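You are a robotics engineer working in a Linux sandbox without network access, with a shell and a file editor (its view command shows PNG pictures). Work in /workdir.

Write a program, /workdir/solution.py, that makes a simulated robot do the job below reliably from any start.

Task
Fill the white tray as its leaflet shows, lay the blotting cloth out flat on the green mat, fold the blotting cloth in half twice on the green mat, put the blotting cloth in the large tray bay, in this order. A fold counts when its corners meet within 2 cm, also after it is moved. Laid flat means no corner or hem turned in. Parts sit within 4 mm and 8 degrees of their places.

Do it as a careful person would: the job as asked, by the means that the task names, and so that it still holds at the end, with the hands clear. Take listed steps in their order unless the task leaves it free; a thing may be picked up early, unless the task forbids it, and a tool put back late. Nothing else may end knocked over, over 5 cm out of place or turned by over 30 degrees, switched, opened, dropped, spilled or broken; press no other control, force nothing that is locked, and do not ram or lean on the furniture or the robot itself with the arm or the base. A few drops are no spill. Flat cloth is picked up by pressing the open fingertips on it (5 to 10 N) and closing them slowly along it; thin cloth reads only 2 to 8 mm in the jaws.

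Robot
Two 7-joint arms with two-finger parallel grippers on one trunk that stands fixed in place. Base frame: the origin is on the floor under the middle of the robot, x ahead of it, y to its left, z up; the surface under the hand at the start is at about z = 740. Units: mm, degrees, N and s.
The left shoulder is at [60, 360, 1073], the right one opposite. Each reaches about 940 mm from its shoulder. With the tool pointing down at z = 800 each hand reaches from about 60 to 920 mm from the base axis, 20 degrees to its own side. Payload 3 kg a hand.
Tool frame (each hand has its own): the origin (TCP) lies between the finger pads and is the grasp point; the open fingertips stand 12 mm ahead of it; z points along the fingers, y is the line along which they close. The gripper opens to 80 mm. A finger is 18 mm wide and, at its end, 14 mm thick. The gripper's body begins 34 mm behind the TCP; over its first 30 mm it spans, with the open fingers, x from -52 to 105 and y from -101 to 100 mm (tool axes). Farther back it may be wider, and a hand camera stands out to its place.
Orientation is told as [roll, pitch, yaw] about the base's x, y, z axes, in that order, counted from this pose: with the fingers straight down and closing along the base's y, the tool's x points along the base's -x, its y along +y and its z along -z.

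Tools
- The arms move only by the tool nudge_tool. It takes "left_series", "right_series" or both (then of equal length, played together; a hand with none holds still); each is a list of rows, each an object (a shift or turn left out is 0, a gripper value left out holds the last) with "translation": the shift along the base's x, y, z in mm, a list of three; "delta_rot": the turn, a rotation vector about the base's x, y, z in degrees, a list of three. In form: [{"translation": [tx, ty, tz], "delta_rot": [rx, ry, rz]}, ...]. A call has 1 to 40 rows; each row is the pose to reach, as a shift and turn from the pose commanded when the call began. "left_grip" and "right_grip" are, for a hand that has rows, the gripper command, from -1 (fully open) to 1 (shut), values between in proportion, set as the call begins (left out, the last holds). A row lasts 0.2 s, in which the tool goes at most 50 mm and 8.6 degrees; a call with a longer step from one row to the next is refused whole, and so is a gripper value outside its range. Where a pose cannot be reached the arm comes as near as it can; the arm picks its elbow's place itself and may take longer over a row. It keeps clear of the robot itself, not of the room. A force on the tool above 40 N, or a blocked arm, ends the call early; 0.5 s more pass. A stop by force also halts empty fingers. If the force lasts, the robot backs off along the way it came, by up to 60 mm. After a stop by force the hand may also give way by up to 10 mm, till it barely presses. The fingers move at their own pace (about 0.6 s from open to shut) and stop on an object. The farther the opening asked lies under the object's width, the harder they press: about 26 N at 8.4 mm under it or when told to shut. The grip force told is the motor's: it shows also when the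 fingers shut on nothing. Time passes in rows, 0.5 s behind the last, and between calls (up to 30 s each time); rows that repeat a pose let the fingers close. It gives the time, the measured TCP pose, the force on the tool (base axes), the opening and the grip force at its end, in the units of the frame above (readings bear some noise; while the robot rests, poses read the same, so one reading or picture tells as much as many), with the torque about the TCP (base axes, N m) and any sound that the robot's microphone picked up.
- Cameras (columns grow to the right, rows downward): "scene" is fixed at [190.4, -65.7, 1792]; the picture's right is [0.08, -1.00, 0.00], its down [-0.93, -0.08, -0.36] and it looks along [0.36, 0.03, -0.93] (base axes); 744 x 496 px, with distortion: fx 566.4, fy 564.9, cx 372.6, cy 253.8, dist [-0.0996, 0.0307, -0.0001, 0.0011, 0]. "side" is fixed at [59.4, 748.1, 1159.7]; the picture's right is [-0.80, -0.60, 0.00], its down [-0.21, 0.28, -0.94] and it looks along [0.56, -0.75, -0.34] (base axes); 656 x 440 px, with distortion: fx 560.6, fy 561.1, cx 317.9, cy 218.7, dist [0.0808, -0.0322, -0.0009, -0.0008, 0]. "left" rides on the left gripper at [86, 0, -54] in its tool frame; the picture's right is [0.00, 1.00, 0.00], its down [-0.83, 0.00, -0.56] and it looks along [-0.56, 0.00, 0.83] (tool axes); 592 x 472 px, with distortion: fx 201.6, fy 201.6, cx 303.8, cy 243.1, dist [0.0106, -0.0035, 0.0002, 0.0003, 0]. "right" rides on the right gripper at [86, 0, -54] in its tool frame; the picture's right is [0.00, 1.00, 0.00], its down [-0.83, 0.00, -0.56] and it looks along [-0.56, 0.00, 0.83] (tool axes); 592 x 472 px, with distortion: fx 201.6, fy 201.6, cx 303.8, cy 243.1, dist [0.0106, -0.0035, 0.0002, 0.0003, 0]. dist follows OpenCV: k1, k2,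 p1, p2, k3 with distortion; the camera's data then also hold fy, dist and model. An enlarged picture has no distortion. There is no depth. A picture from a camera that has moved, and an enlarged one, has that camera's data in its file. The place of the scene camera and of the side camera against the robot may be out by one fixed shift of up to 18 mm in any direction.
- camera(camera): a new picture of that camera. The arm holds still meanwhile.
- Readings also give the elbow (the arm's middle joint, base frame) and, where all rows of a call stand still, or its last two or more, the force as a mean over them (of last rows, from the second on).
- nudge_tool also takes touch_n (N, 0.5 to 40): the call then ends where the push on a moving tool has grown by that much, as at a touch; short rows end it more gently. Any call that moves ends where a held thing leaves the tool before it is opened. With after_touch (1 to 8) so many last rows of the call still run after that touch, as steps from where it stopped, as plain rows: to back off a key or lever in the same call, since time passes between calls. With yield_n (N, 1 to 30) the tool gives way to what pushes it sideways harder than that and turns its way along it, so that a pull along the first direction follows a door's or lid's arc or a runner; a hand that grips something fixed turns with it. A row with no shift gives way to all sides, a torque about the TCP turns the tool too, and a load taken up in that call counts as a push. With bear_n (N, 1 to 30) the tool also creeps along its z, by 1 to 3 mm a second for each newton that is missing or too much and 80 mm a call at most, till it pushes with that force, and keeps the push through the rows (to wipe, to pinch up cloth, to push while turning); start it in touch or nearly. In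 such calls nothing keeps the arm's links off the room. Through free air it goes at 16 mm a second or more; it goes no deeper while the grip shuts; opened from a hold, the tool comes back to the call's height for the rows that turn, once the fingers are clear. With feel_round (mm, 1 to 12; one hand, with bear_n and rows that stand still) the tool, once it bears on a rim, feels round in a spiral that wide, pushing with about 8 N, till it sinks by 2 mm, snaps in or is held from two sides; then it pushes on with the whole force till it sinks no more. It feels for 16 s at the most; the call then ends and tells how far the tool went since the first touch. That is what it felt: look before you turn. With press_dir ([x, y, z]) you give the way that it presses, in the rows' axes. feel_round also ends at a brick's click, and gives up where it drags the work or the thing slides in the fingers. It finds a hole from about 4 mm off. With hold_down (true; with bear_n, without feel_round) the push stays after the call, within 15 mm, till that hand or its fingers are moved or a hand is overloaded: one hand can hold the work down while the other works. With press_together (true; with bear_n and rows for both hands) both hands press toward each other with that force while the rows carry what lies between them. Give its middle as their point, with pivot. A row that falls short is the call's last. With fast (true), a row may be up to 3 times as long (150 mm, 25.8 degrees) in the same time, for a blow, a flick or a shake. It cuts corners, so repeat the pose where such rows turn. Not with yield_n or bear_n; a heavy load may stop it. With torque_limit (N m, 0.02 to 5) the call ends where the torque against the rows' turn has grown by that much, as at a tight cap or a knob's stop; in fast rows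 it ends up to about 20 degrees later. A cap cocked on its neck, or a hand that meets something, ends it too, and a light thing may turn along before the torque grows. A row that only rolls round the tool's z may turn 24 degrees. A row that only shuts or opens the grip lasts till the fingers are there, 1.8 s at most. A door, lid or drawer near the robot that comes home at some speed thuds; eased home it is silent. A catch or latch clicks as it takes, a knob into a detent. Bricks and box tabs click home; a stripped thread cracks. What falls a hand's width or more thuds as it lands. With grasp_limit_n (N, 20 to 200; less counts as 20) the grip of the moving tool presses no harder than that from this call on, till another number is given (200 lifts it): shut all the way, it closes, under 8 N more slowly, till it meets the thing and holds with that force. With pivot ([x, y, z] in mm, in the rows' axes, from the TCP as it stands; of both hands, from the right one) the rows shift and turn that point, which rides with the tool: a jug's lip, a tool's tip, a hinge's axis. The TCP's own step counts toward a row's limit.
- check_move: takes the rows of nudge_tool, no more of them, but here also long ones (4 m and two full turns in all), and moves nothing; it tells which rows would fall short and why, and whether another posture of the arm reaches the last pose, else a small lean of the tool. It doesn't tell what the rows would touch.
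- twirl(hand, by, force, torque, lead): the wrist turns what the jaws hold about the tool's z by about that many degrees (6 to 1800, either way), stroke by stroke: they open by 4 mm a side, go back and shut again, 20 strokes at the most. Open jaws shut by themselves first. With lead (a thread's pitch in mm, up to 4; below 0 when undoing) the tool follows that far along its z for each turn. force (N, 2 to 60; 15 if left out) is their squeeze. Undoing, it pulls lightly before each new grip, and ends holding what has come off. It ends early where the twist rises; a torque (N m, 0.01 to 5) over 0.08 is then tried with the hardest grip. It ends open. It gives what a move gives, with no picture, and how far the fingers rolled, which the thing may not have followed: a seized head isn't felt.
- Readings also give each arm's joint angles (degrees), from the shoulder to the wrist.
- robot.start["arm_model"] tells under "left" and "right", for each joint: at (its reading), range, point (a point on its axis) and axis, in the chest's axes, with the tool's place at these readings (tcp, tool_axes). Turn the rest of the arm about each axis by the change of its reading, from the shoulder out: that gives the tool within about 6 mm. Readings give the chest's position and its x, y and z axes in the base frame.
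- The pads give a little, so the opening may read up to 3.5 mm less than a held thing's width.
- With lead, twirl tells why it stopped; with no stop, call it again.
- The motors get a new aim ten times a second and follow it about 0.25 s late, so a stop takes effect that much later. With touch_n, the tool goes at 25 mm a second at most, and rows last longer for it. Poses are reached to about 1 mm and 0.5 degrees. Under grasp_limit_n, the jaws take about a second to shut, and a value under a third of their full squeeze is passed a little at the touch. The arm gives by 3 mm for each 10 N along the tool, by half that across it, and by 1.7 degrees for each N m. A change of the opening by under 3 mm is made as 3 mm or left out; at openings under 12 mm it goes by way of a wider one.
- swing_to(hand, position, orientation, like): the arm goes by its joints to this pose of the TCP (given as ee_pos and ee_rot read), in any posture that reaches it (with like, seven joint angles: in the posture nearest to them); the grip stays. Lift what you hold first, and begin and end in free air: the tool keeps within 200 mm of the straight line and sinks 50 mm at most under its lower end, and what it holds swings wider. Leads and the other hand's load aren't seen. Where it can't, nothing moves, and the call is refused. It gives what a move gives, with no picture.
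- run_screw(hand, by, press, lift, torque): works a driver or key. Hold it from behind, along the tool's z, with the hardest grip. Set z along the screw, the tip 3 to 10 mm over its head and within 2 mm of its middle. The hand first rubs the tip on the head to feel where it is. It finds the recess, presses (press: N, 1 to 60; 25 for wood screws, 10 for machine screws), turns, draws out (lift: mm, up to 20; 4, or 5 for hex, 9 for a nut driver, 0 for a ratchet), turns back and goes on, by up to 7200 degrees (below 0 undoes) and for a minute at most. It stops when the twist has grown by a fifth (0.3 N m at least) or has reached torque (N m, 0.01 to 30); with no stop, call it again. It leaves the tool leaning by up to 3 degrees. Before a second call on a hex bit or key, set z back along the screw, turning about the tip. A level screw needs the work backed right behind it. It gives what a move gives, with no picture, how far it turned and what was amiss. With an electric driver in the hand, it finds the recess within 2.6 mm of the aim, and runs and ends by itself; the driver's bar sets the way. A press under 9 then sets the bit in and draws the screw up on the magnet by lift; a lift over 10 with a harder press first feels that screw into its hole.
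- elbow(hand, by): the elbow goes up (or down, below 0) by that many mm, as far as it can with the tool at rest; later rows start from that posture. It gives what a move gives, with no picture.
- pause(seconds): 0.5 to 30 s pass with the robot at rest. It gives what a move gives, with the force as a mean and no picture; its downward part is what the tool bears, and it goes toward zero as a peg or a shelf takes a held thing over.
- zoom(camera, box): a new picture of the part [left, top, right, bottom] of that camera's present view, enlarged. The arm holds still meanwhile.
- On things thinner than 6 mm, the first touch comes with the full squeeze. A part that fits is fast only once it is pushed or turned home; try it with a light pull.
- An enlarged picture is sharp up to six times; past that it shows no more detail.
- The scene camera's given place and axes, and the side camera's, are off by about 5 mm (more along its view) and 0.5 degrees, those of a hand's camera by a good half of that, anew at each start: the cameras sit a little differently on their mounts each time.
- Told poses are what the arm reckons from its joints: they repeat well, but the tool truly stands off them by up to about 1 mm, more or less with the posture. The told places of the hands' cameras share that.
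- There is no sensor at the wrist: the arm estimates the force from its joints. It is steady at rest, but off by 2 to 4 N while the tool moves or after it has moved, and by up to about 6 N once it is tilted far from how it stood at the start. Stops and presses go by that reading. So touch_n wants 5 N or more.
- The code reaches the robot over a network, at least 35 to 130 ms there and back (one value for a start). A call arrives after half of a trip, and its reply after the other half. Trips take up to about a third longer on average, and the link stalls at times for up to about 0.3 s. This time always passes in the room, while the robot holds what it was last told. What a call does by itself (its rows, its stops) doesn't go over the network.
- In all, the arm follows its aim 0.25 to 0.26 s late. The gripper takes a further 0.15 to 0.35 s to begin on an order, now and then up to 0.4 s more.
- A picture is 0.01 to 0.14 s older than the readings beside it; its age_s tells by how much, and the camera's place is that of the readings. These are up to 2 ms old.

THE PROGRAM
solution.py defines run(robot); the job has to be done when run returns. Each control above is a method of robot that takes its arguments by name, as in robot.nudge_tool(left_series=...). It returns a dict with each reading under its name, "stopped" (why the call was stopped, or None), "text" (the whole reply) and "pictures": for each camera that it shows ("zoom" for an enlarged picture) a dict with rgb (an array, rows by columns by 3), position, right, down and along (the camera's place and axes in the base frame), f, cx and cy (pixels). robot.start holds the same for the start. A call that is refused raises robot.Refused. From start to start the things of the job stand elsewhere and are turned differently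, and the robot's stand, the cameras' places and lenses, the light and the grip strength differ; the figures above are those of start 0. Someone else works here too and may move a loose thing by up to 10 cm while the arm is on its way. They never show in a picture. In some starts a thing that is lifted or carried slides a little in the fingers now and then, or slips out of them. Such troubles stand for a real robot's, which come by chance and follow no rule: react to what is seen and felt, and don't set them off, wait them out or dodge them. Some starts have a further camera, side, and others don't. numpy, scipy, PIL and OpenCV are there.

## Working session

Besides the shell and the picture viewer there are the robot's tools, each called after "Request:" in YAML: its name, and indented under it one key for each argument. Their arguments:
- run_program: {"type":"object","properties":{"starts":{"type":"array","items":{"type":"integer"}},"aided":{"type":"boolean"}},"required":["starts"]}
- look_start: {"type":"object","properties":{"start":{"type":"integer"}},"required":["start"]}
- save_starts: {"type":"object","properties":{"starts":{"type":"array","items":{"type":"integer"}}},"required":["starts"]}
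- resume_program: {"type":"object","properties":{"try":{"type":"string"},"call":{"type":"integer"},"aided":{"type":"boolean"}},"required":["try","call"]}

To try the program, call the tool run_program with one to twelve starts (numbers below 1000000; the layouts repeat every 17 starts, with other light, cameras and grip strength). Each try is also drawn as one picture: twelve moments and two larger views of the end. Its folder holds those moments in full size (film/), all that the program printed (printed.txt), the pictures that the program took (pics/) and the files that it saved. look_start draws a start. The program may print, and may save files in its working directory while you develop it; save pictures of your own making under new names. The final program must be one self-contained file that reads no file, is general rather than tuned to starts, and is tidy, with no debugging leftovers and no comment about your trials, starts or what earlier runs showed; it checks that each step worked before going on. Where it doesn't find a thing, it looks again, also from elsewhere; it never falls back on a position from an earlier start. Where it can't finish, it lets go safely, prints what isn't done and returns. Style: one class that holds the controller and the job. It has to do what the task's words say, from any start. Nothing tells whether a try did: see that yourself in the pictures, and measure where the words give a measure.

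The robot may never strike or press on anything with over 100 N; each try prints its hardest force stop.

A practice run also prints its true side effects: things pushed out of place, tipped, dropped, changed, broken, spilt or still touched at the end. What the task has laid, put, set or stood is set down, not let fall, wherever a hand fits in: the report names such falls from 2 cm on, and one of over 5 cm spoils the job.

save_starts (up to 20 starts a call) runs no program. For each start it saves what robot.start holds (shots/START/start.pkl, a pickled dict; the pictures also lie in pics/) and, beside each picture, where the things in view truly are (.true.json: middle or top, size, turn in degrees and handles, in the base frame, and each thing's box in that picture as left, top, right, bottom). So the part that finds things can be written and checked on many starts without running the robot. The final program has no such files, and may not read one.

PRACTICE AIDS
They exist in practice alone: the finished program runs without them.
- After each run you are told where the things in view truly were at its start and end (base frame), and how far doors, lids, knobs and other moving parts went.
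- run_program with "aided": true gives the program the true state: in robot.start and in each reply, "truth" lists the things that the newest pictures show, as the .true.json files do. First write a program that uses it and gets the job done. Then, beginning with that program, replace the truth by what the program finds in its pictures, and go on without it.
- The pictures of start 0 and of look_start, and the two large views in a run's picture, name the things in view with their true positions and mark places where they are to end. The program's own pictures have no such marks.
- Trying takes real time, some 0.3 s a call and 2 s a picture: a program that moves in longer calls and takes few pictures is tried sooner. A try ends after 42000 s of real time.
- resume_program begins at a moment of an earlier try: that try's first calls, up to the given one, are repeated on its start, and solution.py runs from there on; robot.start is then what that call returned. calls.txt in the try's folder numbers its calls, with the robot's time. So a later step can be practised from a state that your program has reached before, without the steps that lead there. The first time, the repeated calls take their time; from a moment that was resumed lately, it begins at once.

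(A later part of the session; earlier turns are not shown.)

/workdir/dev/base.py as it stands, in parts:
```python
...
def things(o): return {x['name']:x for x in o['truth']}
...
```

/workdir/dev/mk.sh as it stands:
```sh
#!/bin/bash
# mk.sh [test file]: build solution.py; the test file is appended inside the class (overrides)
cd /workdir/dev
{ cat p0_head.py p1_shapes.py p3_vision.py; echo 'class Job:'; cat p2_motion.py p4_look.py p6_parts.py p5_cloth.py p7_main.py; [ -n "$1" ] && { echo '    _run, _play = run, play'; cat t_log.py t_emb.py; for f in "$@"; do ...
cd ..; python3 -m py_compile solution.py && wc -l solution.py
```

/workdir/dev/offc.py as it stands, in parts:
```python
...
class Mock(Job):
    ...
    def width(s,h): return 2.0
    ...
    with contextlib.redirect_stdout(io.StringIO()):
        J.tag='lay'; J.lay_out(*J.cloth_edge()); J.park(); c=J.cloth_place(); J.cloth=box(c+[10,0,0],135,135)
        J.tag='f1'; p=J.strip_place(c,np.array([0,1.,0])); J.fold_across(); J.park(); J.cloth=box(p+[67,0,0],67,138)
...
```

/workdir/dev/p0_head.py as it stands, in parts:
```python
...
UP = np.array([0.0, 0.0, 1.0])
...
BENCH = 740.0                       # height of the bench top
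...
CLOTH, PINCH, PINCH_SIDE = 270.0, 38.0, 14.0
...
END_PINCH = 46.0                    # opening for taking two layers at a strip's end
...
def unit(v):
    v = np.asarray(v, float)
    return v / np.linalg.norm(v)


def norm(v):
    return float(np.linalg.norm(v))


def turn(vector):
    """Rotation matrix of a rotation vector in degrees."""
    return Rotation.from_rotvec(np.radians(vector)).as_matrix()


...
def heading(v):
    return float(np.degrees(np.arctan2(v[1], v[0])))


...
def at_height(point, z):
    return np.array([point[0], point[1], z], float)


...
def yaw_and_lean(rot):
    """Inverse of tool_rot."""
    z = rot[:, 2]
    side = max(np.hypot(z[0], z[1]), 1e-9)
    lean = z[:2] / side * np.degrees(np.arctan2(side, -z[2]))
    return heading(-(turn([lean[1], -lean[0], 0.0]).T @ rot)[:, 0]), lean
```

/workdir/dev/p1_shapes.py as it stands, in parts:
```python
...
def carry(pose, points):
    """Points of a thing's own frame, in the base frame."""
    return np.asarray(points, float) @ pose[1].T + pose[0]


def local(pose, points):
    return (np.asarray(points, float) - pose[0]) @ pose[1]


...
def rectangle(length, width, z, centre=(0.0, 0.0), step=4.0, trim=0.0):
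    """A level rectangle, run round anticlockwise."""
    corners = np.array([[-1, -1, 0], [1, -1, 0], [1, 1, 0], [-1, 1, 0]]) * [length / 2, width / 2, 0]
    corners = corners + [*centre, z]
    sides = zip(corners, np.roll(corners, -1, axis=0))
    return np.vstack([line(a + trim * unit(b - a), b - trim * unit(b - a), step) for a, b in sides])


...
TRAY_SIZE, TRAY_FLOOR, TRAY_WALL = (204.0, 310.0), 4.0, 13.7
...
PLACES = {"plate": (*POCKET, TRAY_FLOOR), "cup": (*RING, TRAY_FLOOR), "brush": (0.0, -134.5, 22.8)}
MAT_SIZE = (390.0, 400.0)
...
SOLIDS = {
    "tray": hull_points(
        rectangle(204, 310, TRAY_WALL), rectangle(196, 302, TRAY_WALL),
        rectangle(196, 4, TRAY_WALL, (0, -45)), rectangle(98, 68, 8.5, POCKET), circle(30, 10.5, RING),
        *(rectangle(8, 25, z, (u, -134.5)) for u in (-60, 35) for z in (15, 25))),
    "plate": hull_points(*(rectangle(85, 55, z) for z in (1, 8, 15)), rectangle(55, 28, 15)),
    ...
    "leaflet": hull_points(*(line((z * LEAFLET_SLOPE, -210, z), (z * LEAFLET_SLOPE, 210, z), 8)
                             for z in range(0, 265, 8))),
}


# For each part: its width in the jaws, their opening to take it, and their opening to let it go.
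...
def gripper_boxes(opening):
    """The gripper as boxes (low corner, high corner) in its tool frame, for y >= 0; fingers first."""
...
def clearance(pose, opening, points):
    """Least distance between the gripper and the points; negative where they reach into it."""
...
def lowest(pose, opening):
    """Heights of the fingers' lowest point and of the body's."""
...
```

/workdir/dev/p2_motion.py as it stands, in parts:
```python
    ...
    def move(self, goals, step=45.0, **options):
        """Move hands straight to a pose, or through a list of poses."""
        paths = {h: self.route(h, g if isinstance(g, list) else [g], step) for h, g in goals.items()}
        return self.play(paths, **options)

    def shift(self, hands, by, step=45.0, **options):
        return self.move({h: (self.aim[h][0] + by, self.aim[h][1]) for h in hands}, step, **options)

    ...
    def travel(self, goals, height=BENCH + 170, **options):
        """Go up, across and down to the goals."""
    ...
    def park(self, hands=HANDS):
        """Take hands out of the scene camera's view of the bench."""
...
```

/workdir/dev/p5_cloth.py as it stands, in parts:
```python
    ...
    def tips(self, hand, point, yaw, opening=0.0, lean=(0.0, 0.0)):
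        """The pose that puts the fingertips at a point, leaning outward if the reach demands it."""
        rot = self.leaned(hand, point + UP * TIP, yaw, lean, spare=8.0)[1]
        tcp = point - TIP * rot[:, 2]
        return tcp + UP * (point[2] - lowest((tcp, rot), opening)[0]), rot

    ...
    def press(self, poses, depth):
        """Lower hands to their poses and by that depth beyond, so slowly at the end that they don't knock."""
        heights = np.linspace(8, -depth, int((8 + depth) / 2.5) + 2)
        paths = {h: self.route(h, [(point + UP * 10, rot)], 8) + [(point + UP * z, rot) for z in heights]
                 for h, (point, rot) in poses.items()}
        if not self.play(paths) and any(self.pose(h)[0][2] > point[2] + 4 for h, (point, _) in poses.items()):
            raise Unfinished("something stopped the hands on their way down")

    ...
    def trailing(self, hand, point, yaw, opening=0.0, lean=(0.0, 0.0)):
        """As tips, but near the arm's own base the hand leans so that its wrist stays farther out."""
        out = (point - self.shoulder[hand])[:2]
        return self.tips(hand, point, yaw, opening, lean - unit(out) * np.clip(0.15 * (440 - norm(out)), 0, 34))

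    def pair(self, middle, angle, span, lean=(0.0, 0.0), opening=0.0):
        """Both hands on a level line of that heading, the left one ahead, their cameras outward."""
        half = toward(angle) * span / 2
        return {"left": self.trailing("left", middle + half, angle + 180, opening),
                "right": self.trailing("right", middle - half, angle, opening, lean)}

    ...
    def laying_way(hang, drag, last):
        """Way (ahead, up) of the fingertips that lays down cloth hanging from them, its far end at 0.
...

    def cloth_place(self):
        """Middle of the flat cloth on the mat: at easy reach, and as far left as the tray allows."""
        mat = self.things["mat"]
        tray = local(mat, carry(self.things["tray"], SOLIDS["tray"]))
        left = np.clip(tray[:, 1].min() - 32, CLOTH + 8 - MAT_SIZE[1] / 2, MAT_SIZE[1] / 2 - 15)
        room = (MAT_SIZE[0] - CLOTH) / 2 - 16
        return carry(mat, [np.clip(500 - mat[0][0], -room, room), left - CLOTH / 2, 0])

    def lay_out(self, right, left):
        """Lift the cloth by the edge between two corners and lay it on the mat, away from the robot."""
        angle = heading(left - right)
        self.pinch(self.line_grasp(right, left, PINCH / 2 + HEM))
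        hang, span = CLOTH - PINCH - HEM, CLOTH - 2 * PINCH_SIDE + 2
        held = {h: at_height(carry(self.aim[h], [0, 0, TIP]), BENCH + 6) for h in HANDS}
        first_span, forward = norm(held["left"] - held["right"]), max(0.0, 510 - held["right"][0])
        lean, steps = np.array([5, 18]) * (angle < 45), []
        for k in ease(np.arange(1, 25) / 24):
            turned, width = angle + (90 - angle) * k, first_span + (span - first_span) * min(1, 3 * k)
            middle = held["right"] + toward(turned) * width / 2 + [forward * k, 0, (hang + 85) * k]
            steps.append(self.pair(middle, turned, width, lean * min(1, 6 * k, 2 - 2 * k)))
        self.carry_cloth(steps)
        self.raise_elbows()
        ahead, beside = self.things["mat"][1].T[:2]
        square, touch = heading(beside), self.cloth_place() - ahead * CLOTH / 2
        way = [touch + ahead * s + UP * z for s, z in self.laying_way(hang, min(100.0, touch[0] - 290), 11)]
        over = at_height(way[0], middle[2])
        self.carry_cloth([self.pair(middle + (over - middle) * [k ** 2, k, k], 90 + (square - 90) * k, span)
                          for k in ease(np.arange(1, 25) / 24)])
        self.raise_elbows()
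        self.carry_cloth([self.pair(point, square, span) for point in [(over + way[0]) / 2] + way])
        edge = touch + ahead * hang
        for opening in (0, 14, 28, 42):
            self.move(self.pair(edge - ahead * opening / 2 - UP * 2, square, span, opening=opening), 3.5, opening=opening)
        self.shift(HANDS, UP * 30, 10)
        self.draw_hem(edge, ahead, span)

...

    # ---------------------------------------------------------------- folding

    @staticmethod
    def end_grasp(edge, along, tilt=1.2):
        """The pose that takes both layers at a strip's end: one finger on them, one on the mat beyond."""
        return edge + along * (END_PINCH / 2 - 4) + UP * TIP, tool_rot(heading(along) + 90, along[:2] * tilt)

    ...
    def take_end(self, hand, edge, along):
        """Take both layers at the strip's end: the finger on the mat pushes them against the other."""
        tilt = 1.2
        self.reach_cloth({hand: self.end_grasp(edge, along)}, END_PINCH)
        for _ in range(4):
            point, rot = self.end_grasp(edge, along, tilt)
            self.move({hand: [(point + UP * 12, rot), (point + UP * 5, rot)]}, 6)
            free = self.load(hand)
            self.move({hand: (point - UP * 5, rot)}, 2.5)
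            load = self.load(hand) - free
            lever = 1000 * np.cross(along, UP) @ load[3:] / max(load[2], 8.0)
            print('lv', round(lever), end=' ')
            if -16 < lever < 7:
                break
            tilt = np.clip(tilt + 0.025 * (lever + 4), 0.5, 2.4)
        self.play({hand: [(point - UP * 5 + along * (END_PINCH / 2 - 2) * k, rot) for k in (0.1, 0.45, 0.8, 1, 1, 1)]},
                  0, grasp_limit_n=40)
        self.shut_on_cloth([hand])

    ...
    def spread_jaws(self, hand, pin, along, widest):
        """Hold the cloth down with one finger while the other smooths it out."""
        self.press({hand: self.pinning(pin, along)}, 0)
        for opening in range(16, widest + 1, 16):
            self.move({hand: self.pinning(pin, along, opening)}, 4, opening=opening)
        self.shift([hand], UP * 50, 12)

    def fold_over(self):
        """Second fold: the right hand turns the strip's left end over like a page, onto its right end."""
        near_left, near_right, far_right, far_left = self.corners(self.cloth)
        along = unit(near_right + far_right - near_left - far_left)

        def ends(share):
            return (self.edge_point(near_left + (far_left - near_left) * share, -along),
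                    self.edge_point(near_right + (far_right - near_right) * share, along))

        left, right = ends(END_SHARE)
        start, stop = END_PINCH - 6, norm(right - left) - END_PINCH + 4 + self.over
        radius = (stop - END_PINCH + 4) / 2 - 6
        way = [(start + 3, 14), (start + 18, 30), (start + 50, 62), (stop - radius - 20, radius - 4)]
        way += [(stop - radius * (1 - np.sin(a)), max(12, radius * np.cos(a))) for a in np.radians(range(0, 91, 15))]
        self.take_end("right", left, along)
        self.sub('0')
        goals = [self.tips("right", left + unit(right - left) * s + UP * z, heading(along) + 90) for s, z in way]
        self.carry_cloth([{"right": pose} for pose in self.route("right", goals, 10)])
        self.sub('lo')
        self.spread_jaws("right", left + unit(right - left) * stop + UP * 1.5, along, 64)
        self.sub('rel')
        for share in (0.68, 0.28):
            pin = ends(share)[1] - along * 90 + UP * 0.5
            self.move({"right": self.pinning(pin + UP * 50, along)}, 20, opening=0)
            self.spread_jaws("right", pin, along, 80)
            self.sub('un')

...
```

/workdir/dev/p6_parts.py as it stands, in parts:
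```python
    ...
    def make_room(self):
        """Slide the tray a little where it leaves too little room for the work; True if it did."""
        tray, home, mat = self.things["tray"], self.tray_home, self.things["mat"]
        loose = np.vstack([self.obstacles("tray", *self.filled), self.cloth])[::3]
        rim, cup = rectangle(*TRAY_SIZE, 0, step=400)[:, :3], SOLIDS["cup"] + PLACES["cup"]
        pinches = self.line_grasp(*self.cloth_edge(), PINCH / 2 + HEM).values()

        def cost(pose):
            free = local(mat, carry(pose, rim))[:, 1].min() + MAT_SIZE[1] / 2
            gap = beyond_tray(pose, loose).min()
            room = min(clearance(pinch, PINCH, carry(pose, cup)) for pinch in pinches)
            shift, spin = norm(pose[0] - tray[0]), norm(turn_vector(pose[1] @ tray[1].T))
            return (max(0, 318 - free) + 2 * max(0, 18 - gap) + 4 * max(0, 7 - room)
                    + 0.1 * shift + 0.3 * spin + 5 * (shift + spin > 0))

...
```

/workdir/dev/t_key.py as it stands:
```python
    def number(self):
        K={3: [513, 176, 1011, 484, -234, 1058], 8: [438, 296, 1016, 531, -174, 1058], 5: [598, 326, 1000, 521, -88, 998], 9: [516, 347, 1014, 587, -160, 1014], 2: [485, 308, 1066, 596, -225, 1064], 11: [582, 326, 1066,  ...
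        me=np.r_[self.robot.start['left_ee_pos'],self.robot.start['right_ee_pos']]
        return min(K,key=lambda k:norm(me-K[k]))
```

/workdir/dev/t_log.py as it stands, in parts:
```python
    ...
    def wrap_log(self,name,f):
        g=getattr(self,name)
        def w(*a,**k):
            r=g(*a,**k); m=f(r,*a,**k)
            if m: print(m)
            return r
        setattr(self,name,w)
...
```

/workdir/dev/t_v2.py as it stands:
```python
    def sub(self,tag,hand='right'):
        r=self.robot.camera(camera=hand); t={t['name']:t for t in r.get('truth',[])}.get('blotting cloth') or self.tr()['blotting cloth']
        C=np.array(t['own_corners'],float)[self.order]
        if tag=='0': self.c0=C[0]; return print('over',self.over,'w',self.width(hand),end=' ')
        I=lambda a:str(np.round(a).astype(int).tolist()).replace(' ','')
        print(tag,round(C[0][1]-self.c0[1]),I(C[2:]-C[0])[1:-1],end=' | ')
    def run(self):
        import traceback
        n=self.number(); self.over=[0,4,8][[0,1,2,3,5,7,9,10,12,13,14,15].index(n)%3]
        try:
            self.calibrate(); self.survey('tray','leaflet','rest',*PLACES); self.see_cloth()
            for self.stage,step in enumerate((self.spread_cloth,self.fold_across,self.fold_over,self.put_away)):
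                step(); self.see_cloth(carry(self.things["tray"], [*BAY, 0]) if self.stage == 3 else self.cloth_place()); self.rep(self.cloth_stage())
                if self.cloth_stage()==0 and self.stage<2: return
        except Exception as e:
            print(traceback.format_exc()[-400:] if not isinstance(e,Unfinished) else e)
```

View /tmp/a.png

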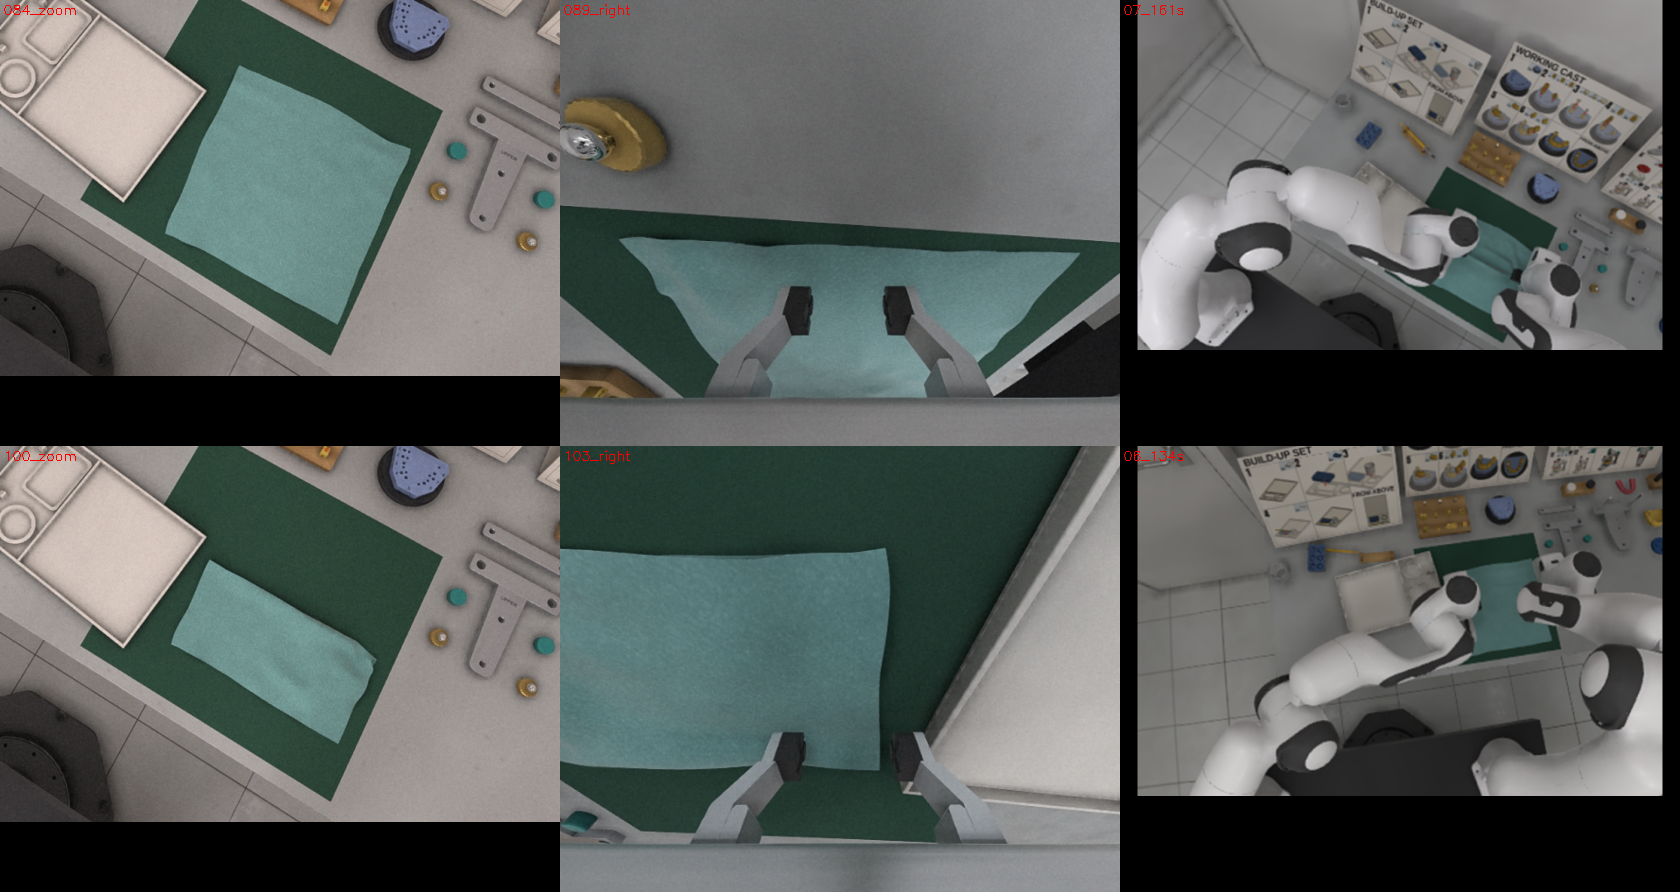

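```bash
cd /workdir && python3 - <<'E'
p='/workdir/dev/p5_cloth.py'; s=open(p).read()
old=s[s.index("        self.draw_hem(edge, ahead, span)"):s.index("    # ---------------------------------------------------------------- folding")]
new='''        self.park(["left"])
        for side in (1, -1):
            self.draw_hem(edge - ahead * 9 + beside * side * span / 2, ahead * 50 + beside * side * 3)

    def draw_hem(self, spot, by):
        """Draw the cloth taut with the right hand's fingertips on its hem."""
        yaw = heading(self.things["mat"][1][:, 1])
        self.travel({"right": self.trailing("right", spot + UP * 28, yaw)}, BENCH + 60, opening=0)
        self.press({"right": self.trailing("right", spot, yaw)}, 2)
        self.move({"right": self.trailing("right", spot + by - UP * 2, yaw)}, 5)
        self.shift(["right"], UP * 50, 15)

'''
s=s.replace(old,new)
s=s.replace('''    def cloth_place(self):
        """Middle of the flat cloth on the mat: at easy reach, and as far left as the tray allows."""
        mat = self.things["mat"]
        tray = local(mat, carry(self.things["tray"], SOLIDS["tray"]))
        left = np.clip(tray[:, 1].min() - 32, CLOTH + 8 - MAT_SIZE[1] / 2, MAT_SIZE[1] / 2 - 15)
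        room = (MAT_SIZE[0] - CLOTH) / 2 - 16
        return carry(mat, [np.clip(500 - mat[0][0], -room, room), left - CLOTH / 2, 0])
''','''    def cloth_places(self, tray):
        """Where the flat cloth's middle may lie beside a tray at that pose, and the left hand's room there."""
        mat, room = self.things["mat"], (MAT_SIZE[0] - CLOTH) / 2 - 14
        points = carry(tray, FULL_TRAY)
        least = CLOTH + 10 - MAT_SIZE[1] / 2
        most = np.clip(local(mat, points)[:, 1].min() - 32, least, MAT_SIZE[1] / 2 - 15)
        for left in np.linspace(most, least, int((most - least) / 15) + 1):
            place = carry(mat, [np.clip(500 - mat[0][0], -room, room), left - CLOTH / 2, 0])
            corner = place + mat[1] @ [CLOTH / 2 - 52, CLOTH / 2 - PINCH_SIDE, 0]
            landing = self.trailing("left", corner, heading(mat[1][:, 1]) + 180)
            yield place, clearance(landing, PINCH, points)

    def cloth_place(self):
        """Middle of the flat cloth on the mat: as far left as the tray allows."""
        return max(self.cloth_places(self.things["tray"]), key=lambda option: min(option[1], 8))[0]
''')
s=s.replace("def end_grasp(edge, along, tilt=1.2):","def end_grasp(edge, along, tilt=None):\n        tilt = 72 / (END_PINCH + 14.5) if tilt is None else tilt")
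s=s.replace("        tilt = 1.2\n","        tilt = 72 / (END_PINCH + 14.5)\n")
s=s.replace("if -16 < lever < 7:","if -18 < lever < 15:").replace("tilt + 0.025 * (lever + 4)","tilt + 0.015 * (lever + 2)")
s=s.replace("""        goals = [self.tips("right", left + unit(right - left) * s + UP * z, heading(along) + 90) for s, z in way]
""","""        course = unit(right - left + np.cross(along, UP) * 10)
        goals = [self.tips("right", left + course * s + UP * z, heading(along) + 90) for s, z in way]
""")
s=s.replace('self.spread_jaws("right", left + unit(right - left) * stop + UP * 1.5, along, 64)','self.spread_jaws("right", left + course * stop + UP * 1.5, along, 64)')
s=s.replace("pin = ends(share)[1] - along * 90 + UP * 0.5","pin = ends(share)[1] - along * (END_PINCH + 44) + UP * 0.5")
open(p,'w').write(s)
p='/workdir/dev/p1_shapes.py'; s=open(p).read()
s=s.replace('''for z in range(0, 265, 8))),
}

''','''for z in range(0, 265, 8))),
}
FULL_TRAY = np.vstack([SOLIDS["tray"]] + [SOLIDS[part] + place for part, place in PLACES.items()])
''')
open(p,'w').write(s)
p='/workdir/dev/p6_parts.py'; s=open(p).read()
s=s.replace('''            room = min(clearance(pinch, PINCH, carry(pose, cup)) for pinch in pinches)
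''','''            room = min(clearance(pinch, PINCH, carry(pose, cup)) for pinch in pinches)
            room = min(room, max(option[1] for option in self.cloth_places(pose)))
''')
open(p,'w').write(s)
E
python3 -c "
import numpy as np; print(np.cross([0,-1,0],[0,0,1]))"; time python3 dev/offc.py
```

```text
[-1  0  0]
0 slide [  0. -12.] 0 False free 336 flat [ 509. -286.] strip [ 425. -286.] {'layl': 4, 'bayr': 8}
1 slide [ 0. 24.] -20 False free 320 flat [ 559. -352.] strip [ 475. -348.] {'layr': 7, 'f2r': 4, 'bayr': 8}
2 slide [ 0. 36.] 0 False free 318 flat [ 559. -354.] strip [ 475. -346.] {'layl': 6, 'f2r': 3, 'bayr': 8}
3 slide [ 0. 44.] 5 False free 303 flat [ 500. -410.] strip [ 450. -400.] {'f2r': 6, 'bayr': 8}
4 slide [0. 0.] 0 False free 395 flat [ 559. -227.] strip [ 485. -227.] {'f2r': 8, 'bayr': 6}
5 slide [0. 0.] 0 False free 329 flat [ 509. -293.] strip [ 425. -291.] {'bayr': 8}
6 slide [0. 0.] 0 False free 357 flat [ 559. -215.] strip [ 475. -215.] {'f2r': 6, 'bayr': 6}
7 slide [12. 32.] 20 False free 271 flat [ 559. -410.] strip [ 455. -390.] {'layr': -5, 'layl': -7, 'f1l': 1, 'bayr': 8}
8 slide [0. 0.] 0 False free 391 flat [ 509. -231.] strip [ 425. -231.] {'f2r': 7, 'bayr': 6}
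9 slide [-24.  36.] -5 False free 288 flat [ 559. -360.] strip [ 445. -360.] {'layl': 0, 'f1l': 5, 'f2r': 1, 'bayr': 8}
10 slide [-12. -20.] 0 False free 386 flat [ 509. -336.] strip [ 425. -336.] {'layl': 7, 'f2r': 7, 'bayr': 8}
11 slide [12.  4.] 5 False free 327 flat [ 559. -295.] strip [ 475. -295.] {'layl': 2, 'f2r': 4, 'bayr': 8}
12 slide [ 0. 20.] 10 False free 321 flat [ 509. -251.] strip [ 425. -241.] {'f2r': 3, 'bayr': 8}
13 slide [-24.  24.] -20 False free 309 flat [ 500. -260.] strip [ 420. -258.] {'f1l': 5, 'f2r': 7, 'bayr': 8}
14 slide [0. 0.] 0 False free 435 flat [ 509. -305.] strip [ 425. -305.] {'bayr': 6}
15 slide [0. 0.] 0 False free 332 flat [ 509. -440.] strip [ 425. -440.] {'layl': -7, 'f2r': 5, 'bayr': 8}
16 slide [0. 0.] 0 False free 312 flat [ 509. -260.] strip [ 425. -258.] {'f2r': 4, 'bayr': 8}
real	0m49.499s
user	0m49.565s
sys	0m0.060s
```

```bash
cd /workdir && cat > /tmp/d.py <<'E'
import sys; sys.path.insert(0,'/workdir/dev'); __name__='x'
exec(open('/workdir/dev/offc.py').read())
def detail(pose,w,pts):
    near=local(pose,pts); near[:,1]=abs(near[:,1]); B=gripper_boxes(w); g=np.maximum(B[:,None,0]-near,near-B[:,None,1]); ins=g.max(2); d=np.where(ins<0,ins,np.linalg.norm(g.clip(0),axis=2))
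    return [(b,round(d[b].min()),round(pts[d[b].argmin(),2]-740)) for b in range(8) if d[b].min()<6]
for i,sh,sp in ((7,(0,44),-20),(9,(0,44),10),(9,(0,40),15),(11,(0,0),0),(11,(0,40),0),(15,(0,0),0),(15,(0,44),0),(2,(0,36),0),(1,(0,24),-20)):
    J=Mock(i); t=J.things['tray']; t=(t[0]+[*sh,0],turn(UP*sp)@t[1]); pts=carry(t,FULL_TRAY)
    for place,_ in J.cloth_places(t):
        o=[]
        for back in (0,25,50):
            c=place+[135-43-back,121,0]; P=J.trailing('left',c,270); o.append((back,yaw_and_lean(P[1])[1].round().tolist(),round(lowest(P,42)[1]-740),detail(P,2,pts),detail(J.trailing('left',c-[21,0,0],270,42),42,pts)))
        print(i,sh,sp,place[:2],*o,sep='\n   ')
E
python3 /tmp/d.py | cut -c1-200
```

```text
7
   (0, 44)
   -20
   [ 559. -410.]
   (0, [30.0, -33.0], -9, [(4, -5, 14)], [])
   (25, [21.0, -24.0], 9, [(4, 4, 14)], [])
   (50, [14.0, -17.0], 21, [], [])
9
   (0, 44)
   10
   [ 559. -358.]
   (0, [14.0, -14.0], 23, [(6, -7, 54)], [(6, -4, 54)])
   (25, [9.0, -9.0], 30, [(6, -6, 54)], [(6, 1, 54)])
   (50, [5.0, -6.0], 33, [(6, 0, 54)], [])
9
   (0, 40)
   15
   [ 559. -357.]
   (0, [14.0, -14.0], 23, [(6, -7, 54)], [(6, -5, 54)])
   (25, [9.0, -9.0], 30, [(6, -5, 54)], [(6, 2, 54)])
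   (50, [5.0, -5.0], 33, [(6, 2, 54)], [])
11
   (0, 0)
   0
   [ 559. -307.]
   (0, [5.0, -5.0], 33, [(6, 0, 54)], [])
   (25, [1.0, -1.0], 36, [], [])
   (50, [0.0, 0.0], 36, [], [])
11
   (0, 40)
   0
   [ 559. -267.]
   (0, [0.0, 0.0], 36, [], [])
   (25, [0.0, 0.0], 36, [], [])
   (50, [0.0, 0.0], 36, [], [])
11
   (0, 40)
   0
   [ 559. -289.]
   (0, [2.0, -2.0], 35, [], [])
   (25, [0.0, 0.0], 36, [], [])
   (50, [0.0, 0.0], 36, [], [])
11
   (0, 40)
   0
   [ 559. -310.]
   (0, [5.0, -5.0], 33, [], [])
   (25, [1.0, -1.0], 35, [], [])
   (50, [0.0, 0.0], 36, [], [])
15
   (0, 0)
   0
   [ 509. -440.]
   (0, [24.0, -30.0], 0, [(4, 6, 14), (6, -6, 12)], [])
   (25, [16.0, -22.0], 17, [(6, 4, 19)], [])
   (50, [11.0, -16.0], 27, [], [])
15
   (0, 0)
   0
   [ 509. -460.]
   (0, [27.0, -35.0], -11, [(6, -7, 19)], [(6, -7, 19)])
   (25, [23.0, -31.0], -3, [(6, -7, 19)], [(6, 2, 19)])
   (50, [16.0, -23.0], 17, [(6, -1, 19)], [])
15
   (0, 44)
   0
   [ 509. -396.]
   (0, [12.0, -14.0], 27, [(6, 6, 44)], [])
   (25, [8.0, -9.0], 31, [], [])
   (50, [4.0, -5.0], 34, [], [])
15
   (0, 44)
   0
   [ 509. -412.]
   (0, [15.0, -18.0], 20, [], [])
   (25, [10.0, -13.0], 29, [], [])
   (50, [7.0, -9.0], 32, [], [])
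15
   (0, 44)
   0
   [ 509. -428.]
   (0, [19.0, -24.0], 12, [(6, -2, 27)], [])
   (25, [13.0, -17.0], 23, [], [])
   (50, [9.0, -12.0], 29, [], [])
15
   (0, 44)
   0
   [ 509. -444.]
   (0, [27.0, -34.0], -10, [(6, -7, 19)], [(6, -2, 27)])
   (25, [17.0, -23.0], 15, [(6, -5, 27)], [])
   (50, [12.0, -17.0], 25, [(6, 4, 27)], [])
15
   (0, 44)
   0
   [ 509. -460.]
   (0, [27.0, -35.0], -11, [(6, -7, 14)], [(6, -6, 14)])
   (25, [23.0, -31.0], -3, [(6, -7, 27)], [(6, 2, 23)])
   (50, [16.0, -23.0], 17, [(6, 1, 23)], [])
2
   (0, 36)
   0
   [ 559. -354.]
   (0, [13.0, -13.0], 24, [], [])
   (25, [9.0, -9.0], 30, [], [])
   (50, [4.0, -5.0], 33, [], [])
1
   (0, 24)
   -20
   [ 559. -352.]
   (0, [13.0, -13.0], 25, [], [])
   (25, [8.0, -9.0], 31, [], [])
   (50, [4.0, -4.0], 34, [], [])
```

```bash
cd /workdir && python3 - <<'E'
p='/workdir/dev/p5_cloth.py'; s=open(p).read()
old=s[s.index("    def cloth_places(self, tray):"):s.index("    def lay_out(self")]
new='''    def cloth_place(self):
        """Middle of the flat cloth on the mat: at easy reach, and as far left as the tray allows."""
        mat = self.things["mat"]
        tray = local(mat, carry(self.things["tray"], SOLIDS["tray"]))
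        left = np.clip(tray[:, 1].min() - 32, CLOTH + 8 - MAT_SIZE[1] / 2, MAT_SIZE[1] / 2 - 15)
        room = (MAT_SIZE[0] - CLOTH) / 2 - 14
        return carry(mat, [np.clip(500 - mat[0][0], -room, room), left - CLOTH / 2, 0])

    def shortfall(self, edge, ahead, span):
        """By how much the hands must stop short of a line on the mat, so that the left one clears the tray."""
        points = carry(self.things["tray"], FULL_TRAY)
        for short in (0, 30, 50, 70):
            pose = self.pair(edge - ahead * short, heading(ahead) + 90, span)["left"]
            if clearance(pose, PINCH, points) > 5 and lowest(pose, PINCH)[1] > BENCH + 18:
                break
        return short

'''
s=s.replace(old,new)
old=s[s.index("        way = [touch + ahead * s + UP * z for s, z in self.laying_way(hang, min(100.0"):s.index("        over = at_height(way[0], middle[2])")]
new='''        short = self.shortfall(touch + ahead * (hang + 4), ahead, span)
        touch = touch - ahead * short
'''+old
s=s.replace(old,new)
old=s[s.index("        for side in (1, -1):\n            self.draw_hem"):s.index("    # ---------------------------------------------------------------- folding")]
new='''        for side in (1, -1):
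            self.draw_hem(edge - ahead * 9 + beside * side * span / 2, ahead * 54 + beside * side * 3, square, 0)
        if short:
            self.draw_hem(edge + ahead * 40, ahead * short, square - 90, 80)

    def draw_hem(self, spot, by, yaw, opening):
        """Draw the cloth along with the right hand's fingertips on its hem."""
        self.travel({"right": self.tips("right", spot + UP * 28, yaw)}, BENCH + 60, opening=opening)
        self.press({"right": self.tips("right", spot, yaw)}, 2)
        self.move({"right": self.tips("right", spot + by - UP * 2, yaw)}, 5)
        self.shift(["right"], UP * 50, 15)

'''
s=s.replace(old,new)
open(p,'w').write(s)
p='/workdir/dev/p6_parts.py'; s=open(p).read()
s=s.replace('''            room = min(room, max(option[1] for option in self.cloth_places(pose)))
''','')
s=s.replace('''        rim, cup = rectangle(*TRAY_SIZE, 0, step=400)[:, :3], SOLIDS["cup"] + PLACES["cup"]''','''        rim = rectangle(*TRAY_SIZE, 0, step=400)[:, :3]''').replace("carry(pose, cup))","carry(pose, FULL_TRAY))")
open(p,'w').write(s)
t=open('/workdir/dev/t_v2.py').read()
t=t.replace("n=self.number(); self.over=[0,4,8][[0,1,2,3,5,7,9,10,12,13,14,15].index(n)%3]","""global END_PINCH
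        i=[0,1,2,3,5,7,9,10,12,13,14,15].index(self.number()); self.over=[-4,1][i//2%2]; END_PINCH=[60.,34.][i%2]
        self.wrap_log('shut_on_cloth',lambda r,hands:self.stage!=2 and print('w',*[self.width(h) for h in hands],end=' '))
        self.wrap_log('shortfall',lambda r,*a:r and print('short',r,end=' '))""").replace("print('over',self.over,","print('E',END_PINCH,'over',self.over,")
open('/workdir/dev/t_v3.py','w').write(t)
E
sed -i "s/    def park_dummy//" dev/offc.py; python3 - <<'E'
s=open('/workdir/dev/offc.py').read()
s=s.replace("J.tag='lay'; J.lay_out","sf=J.shortfall; J.shortfall=lambda *a:J.low.setdefault('short',-sf(*a))*-1\n        J.tag='lay'; J.lay_out")
open('/workdir/dev/offc.py','w').write(s)
E
python3 dev/offc.py; bash dev/mk.sh dev/t_rep.py dev/t_key.py dev/t_v3.py
```

```text
0 slide [  0. -12.] 0 False free 336 flat [ 509. -286.] strip [ 425. -286.] {'layl': 4, 'short': 0, 'bayr': 8}
1 slide [ 0. 24.] -20 False free 320 flat [ 559. -352.] strip [ 475. -348.] {'layr': 7, 'short': 0, 'f2r': 4, 'bayr': 8}
2 slide [ 0. 16.] -15 False free 319 flat [ 559. -353.] strip [ 475. -353.] {'short': -70, 'f2r': 4, 'bayr': 8}
3 slide [ 0. 44.] 5 False free 303 flat [ 500. -412.] strip [ 450. -400.] {'short': 0, 'f2r': 6, 'bayr': 8}
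4 slide [0. 0.] 0 False free 395 flat [ 559. -227.] strip [ 485. -227.] {'short': 0, 'f2r': 8, 'bayr': 6}
5 slide [0. 0.] 0 False free 329 flat [ 509. -293.] strip [ 425. -291.] {'short': 0, 'bayr': 8}
6 slide [0. 0.] 0 False free 357 flat [ 559. -215.] strip [ 475. -215.] {'short': 0, 'f2r': 6, 'bayr': 6}
7 slide [ 0. 44.] -20 False free 303 flat [ 559. -412.] strip [ 495. -410.] {'layl': 7, 'short': -50, 'f2r': 1, 'bayr': 8}
8 slide [0. 0.] 0 False free 391 flat [ 509. -231.] strip [ 425. -231.] {'short': 0, 'f2r': 7, 'bayr': 6}
9 slide [ 0. 44.] 10 False free 314 flat [ 559. -358.] strip [ 475. -350.] {'layl': 7, 'short': -70, 'f2r': 3, 'bayr': 8}
10 slide [-12. -20.] 0 False free 386 flat [ 509. -336.] strip [ 425. -336.] {'layl': 7, 'short': 0, 'f2r': 7, 'bayr': 8}
11 slide [0. 0.] 0 False free 315 flat [ 559. -307.] strip [ 475. -297.] {'layl': 6, 'short': -30, 'f2r': 4, 'bayr': 8}
12 slide [ 0. 20.] 10 False free 321 flat [ 509. -251.] strip [ 425. -241.] {'short': 0, 'f2r': 3, 'bayr': 8}
13 slide [-24.  24.] -20 False free 309 flat [ 500. -262.] strip [ 420. -258.] {'short': 0, 'f1l': 6, 'f2r': 7, 'bayr': 8}
14 slide [0. 0.] 0 False free 435 flat [ 509. -305.] strip [ 425. -305.] {'short': 0, 'bayr': 6}
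15 slide [0. 0.] 0 False free 332 flat [ 509. -440.] strip [ 425. -440.] {'layl': 3, 'short': -30, 'f2r': 5, 'bayr': 8}
16 slide [0. 0.] 0 False free 312 flat [ 509. -260.] strip [ 425. -258.] {'short': 0, 'f2r': 4, 'bayr': 8}
1569 solution.py
```

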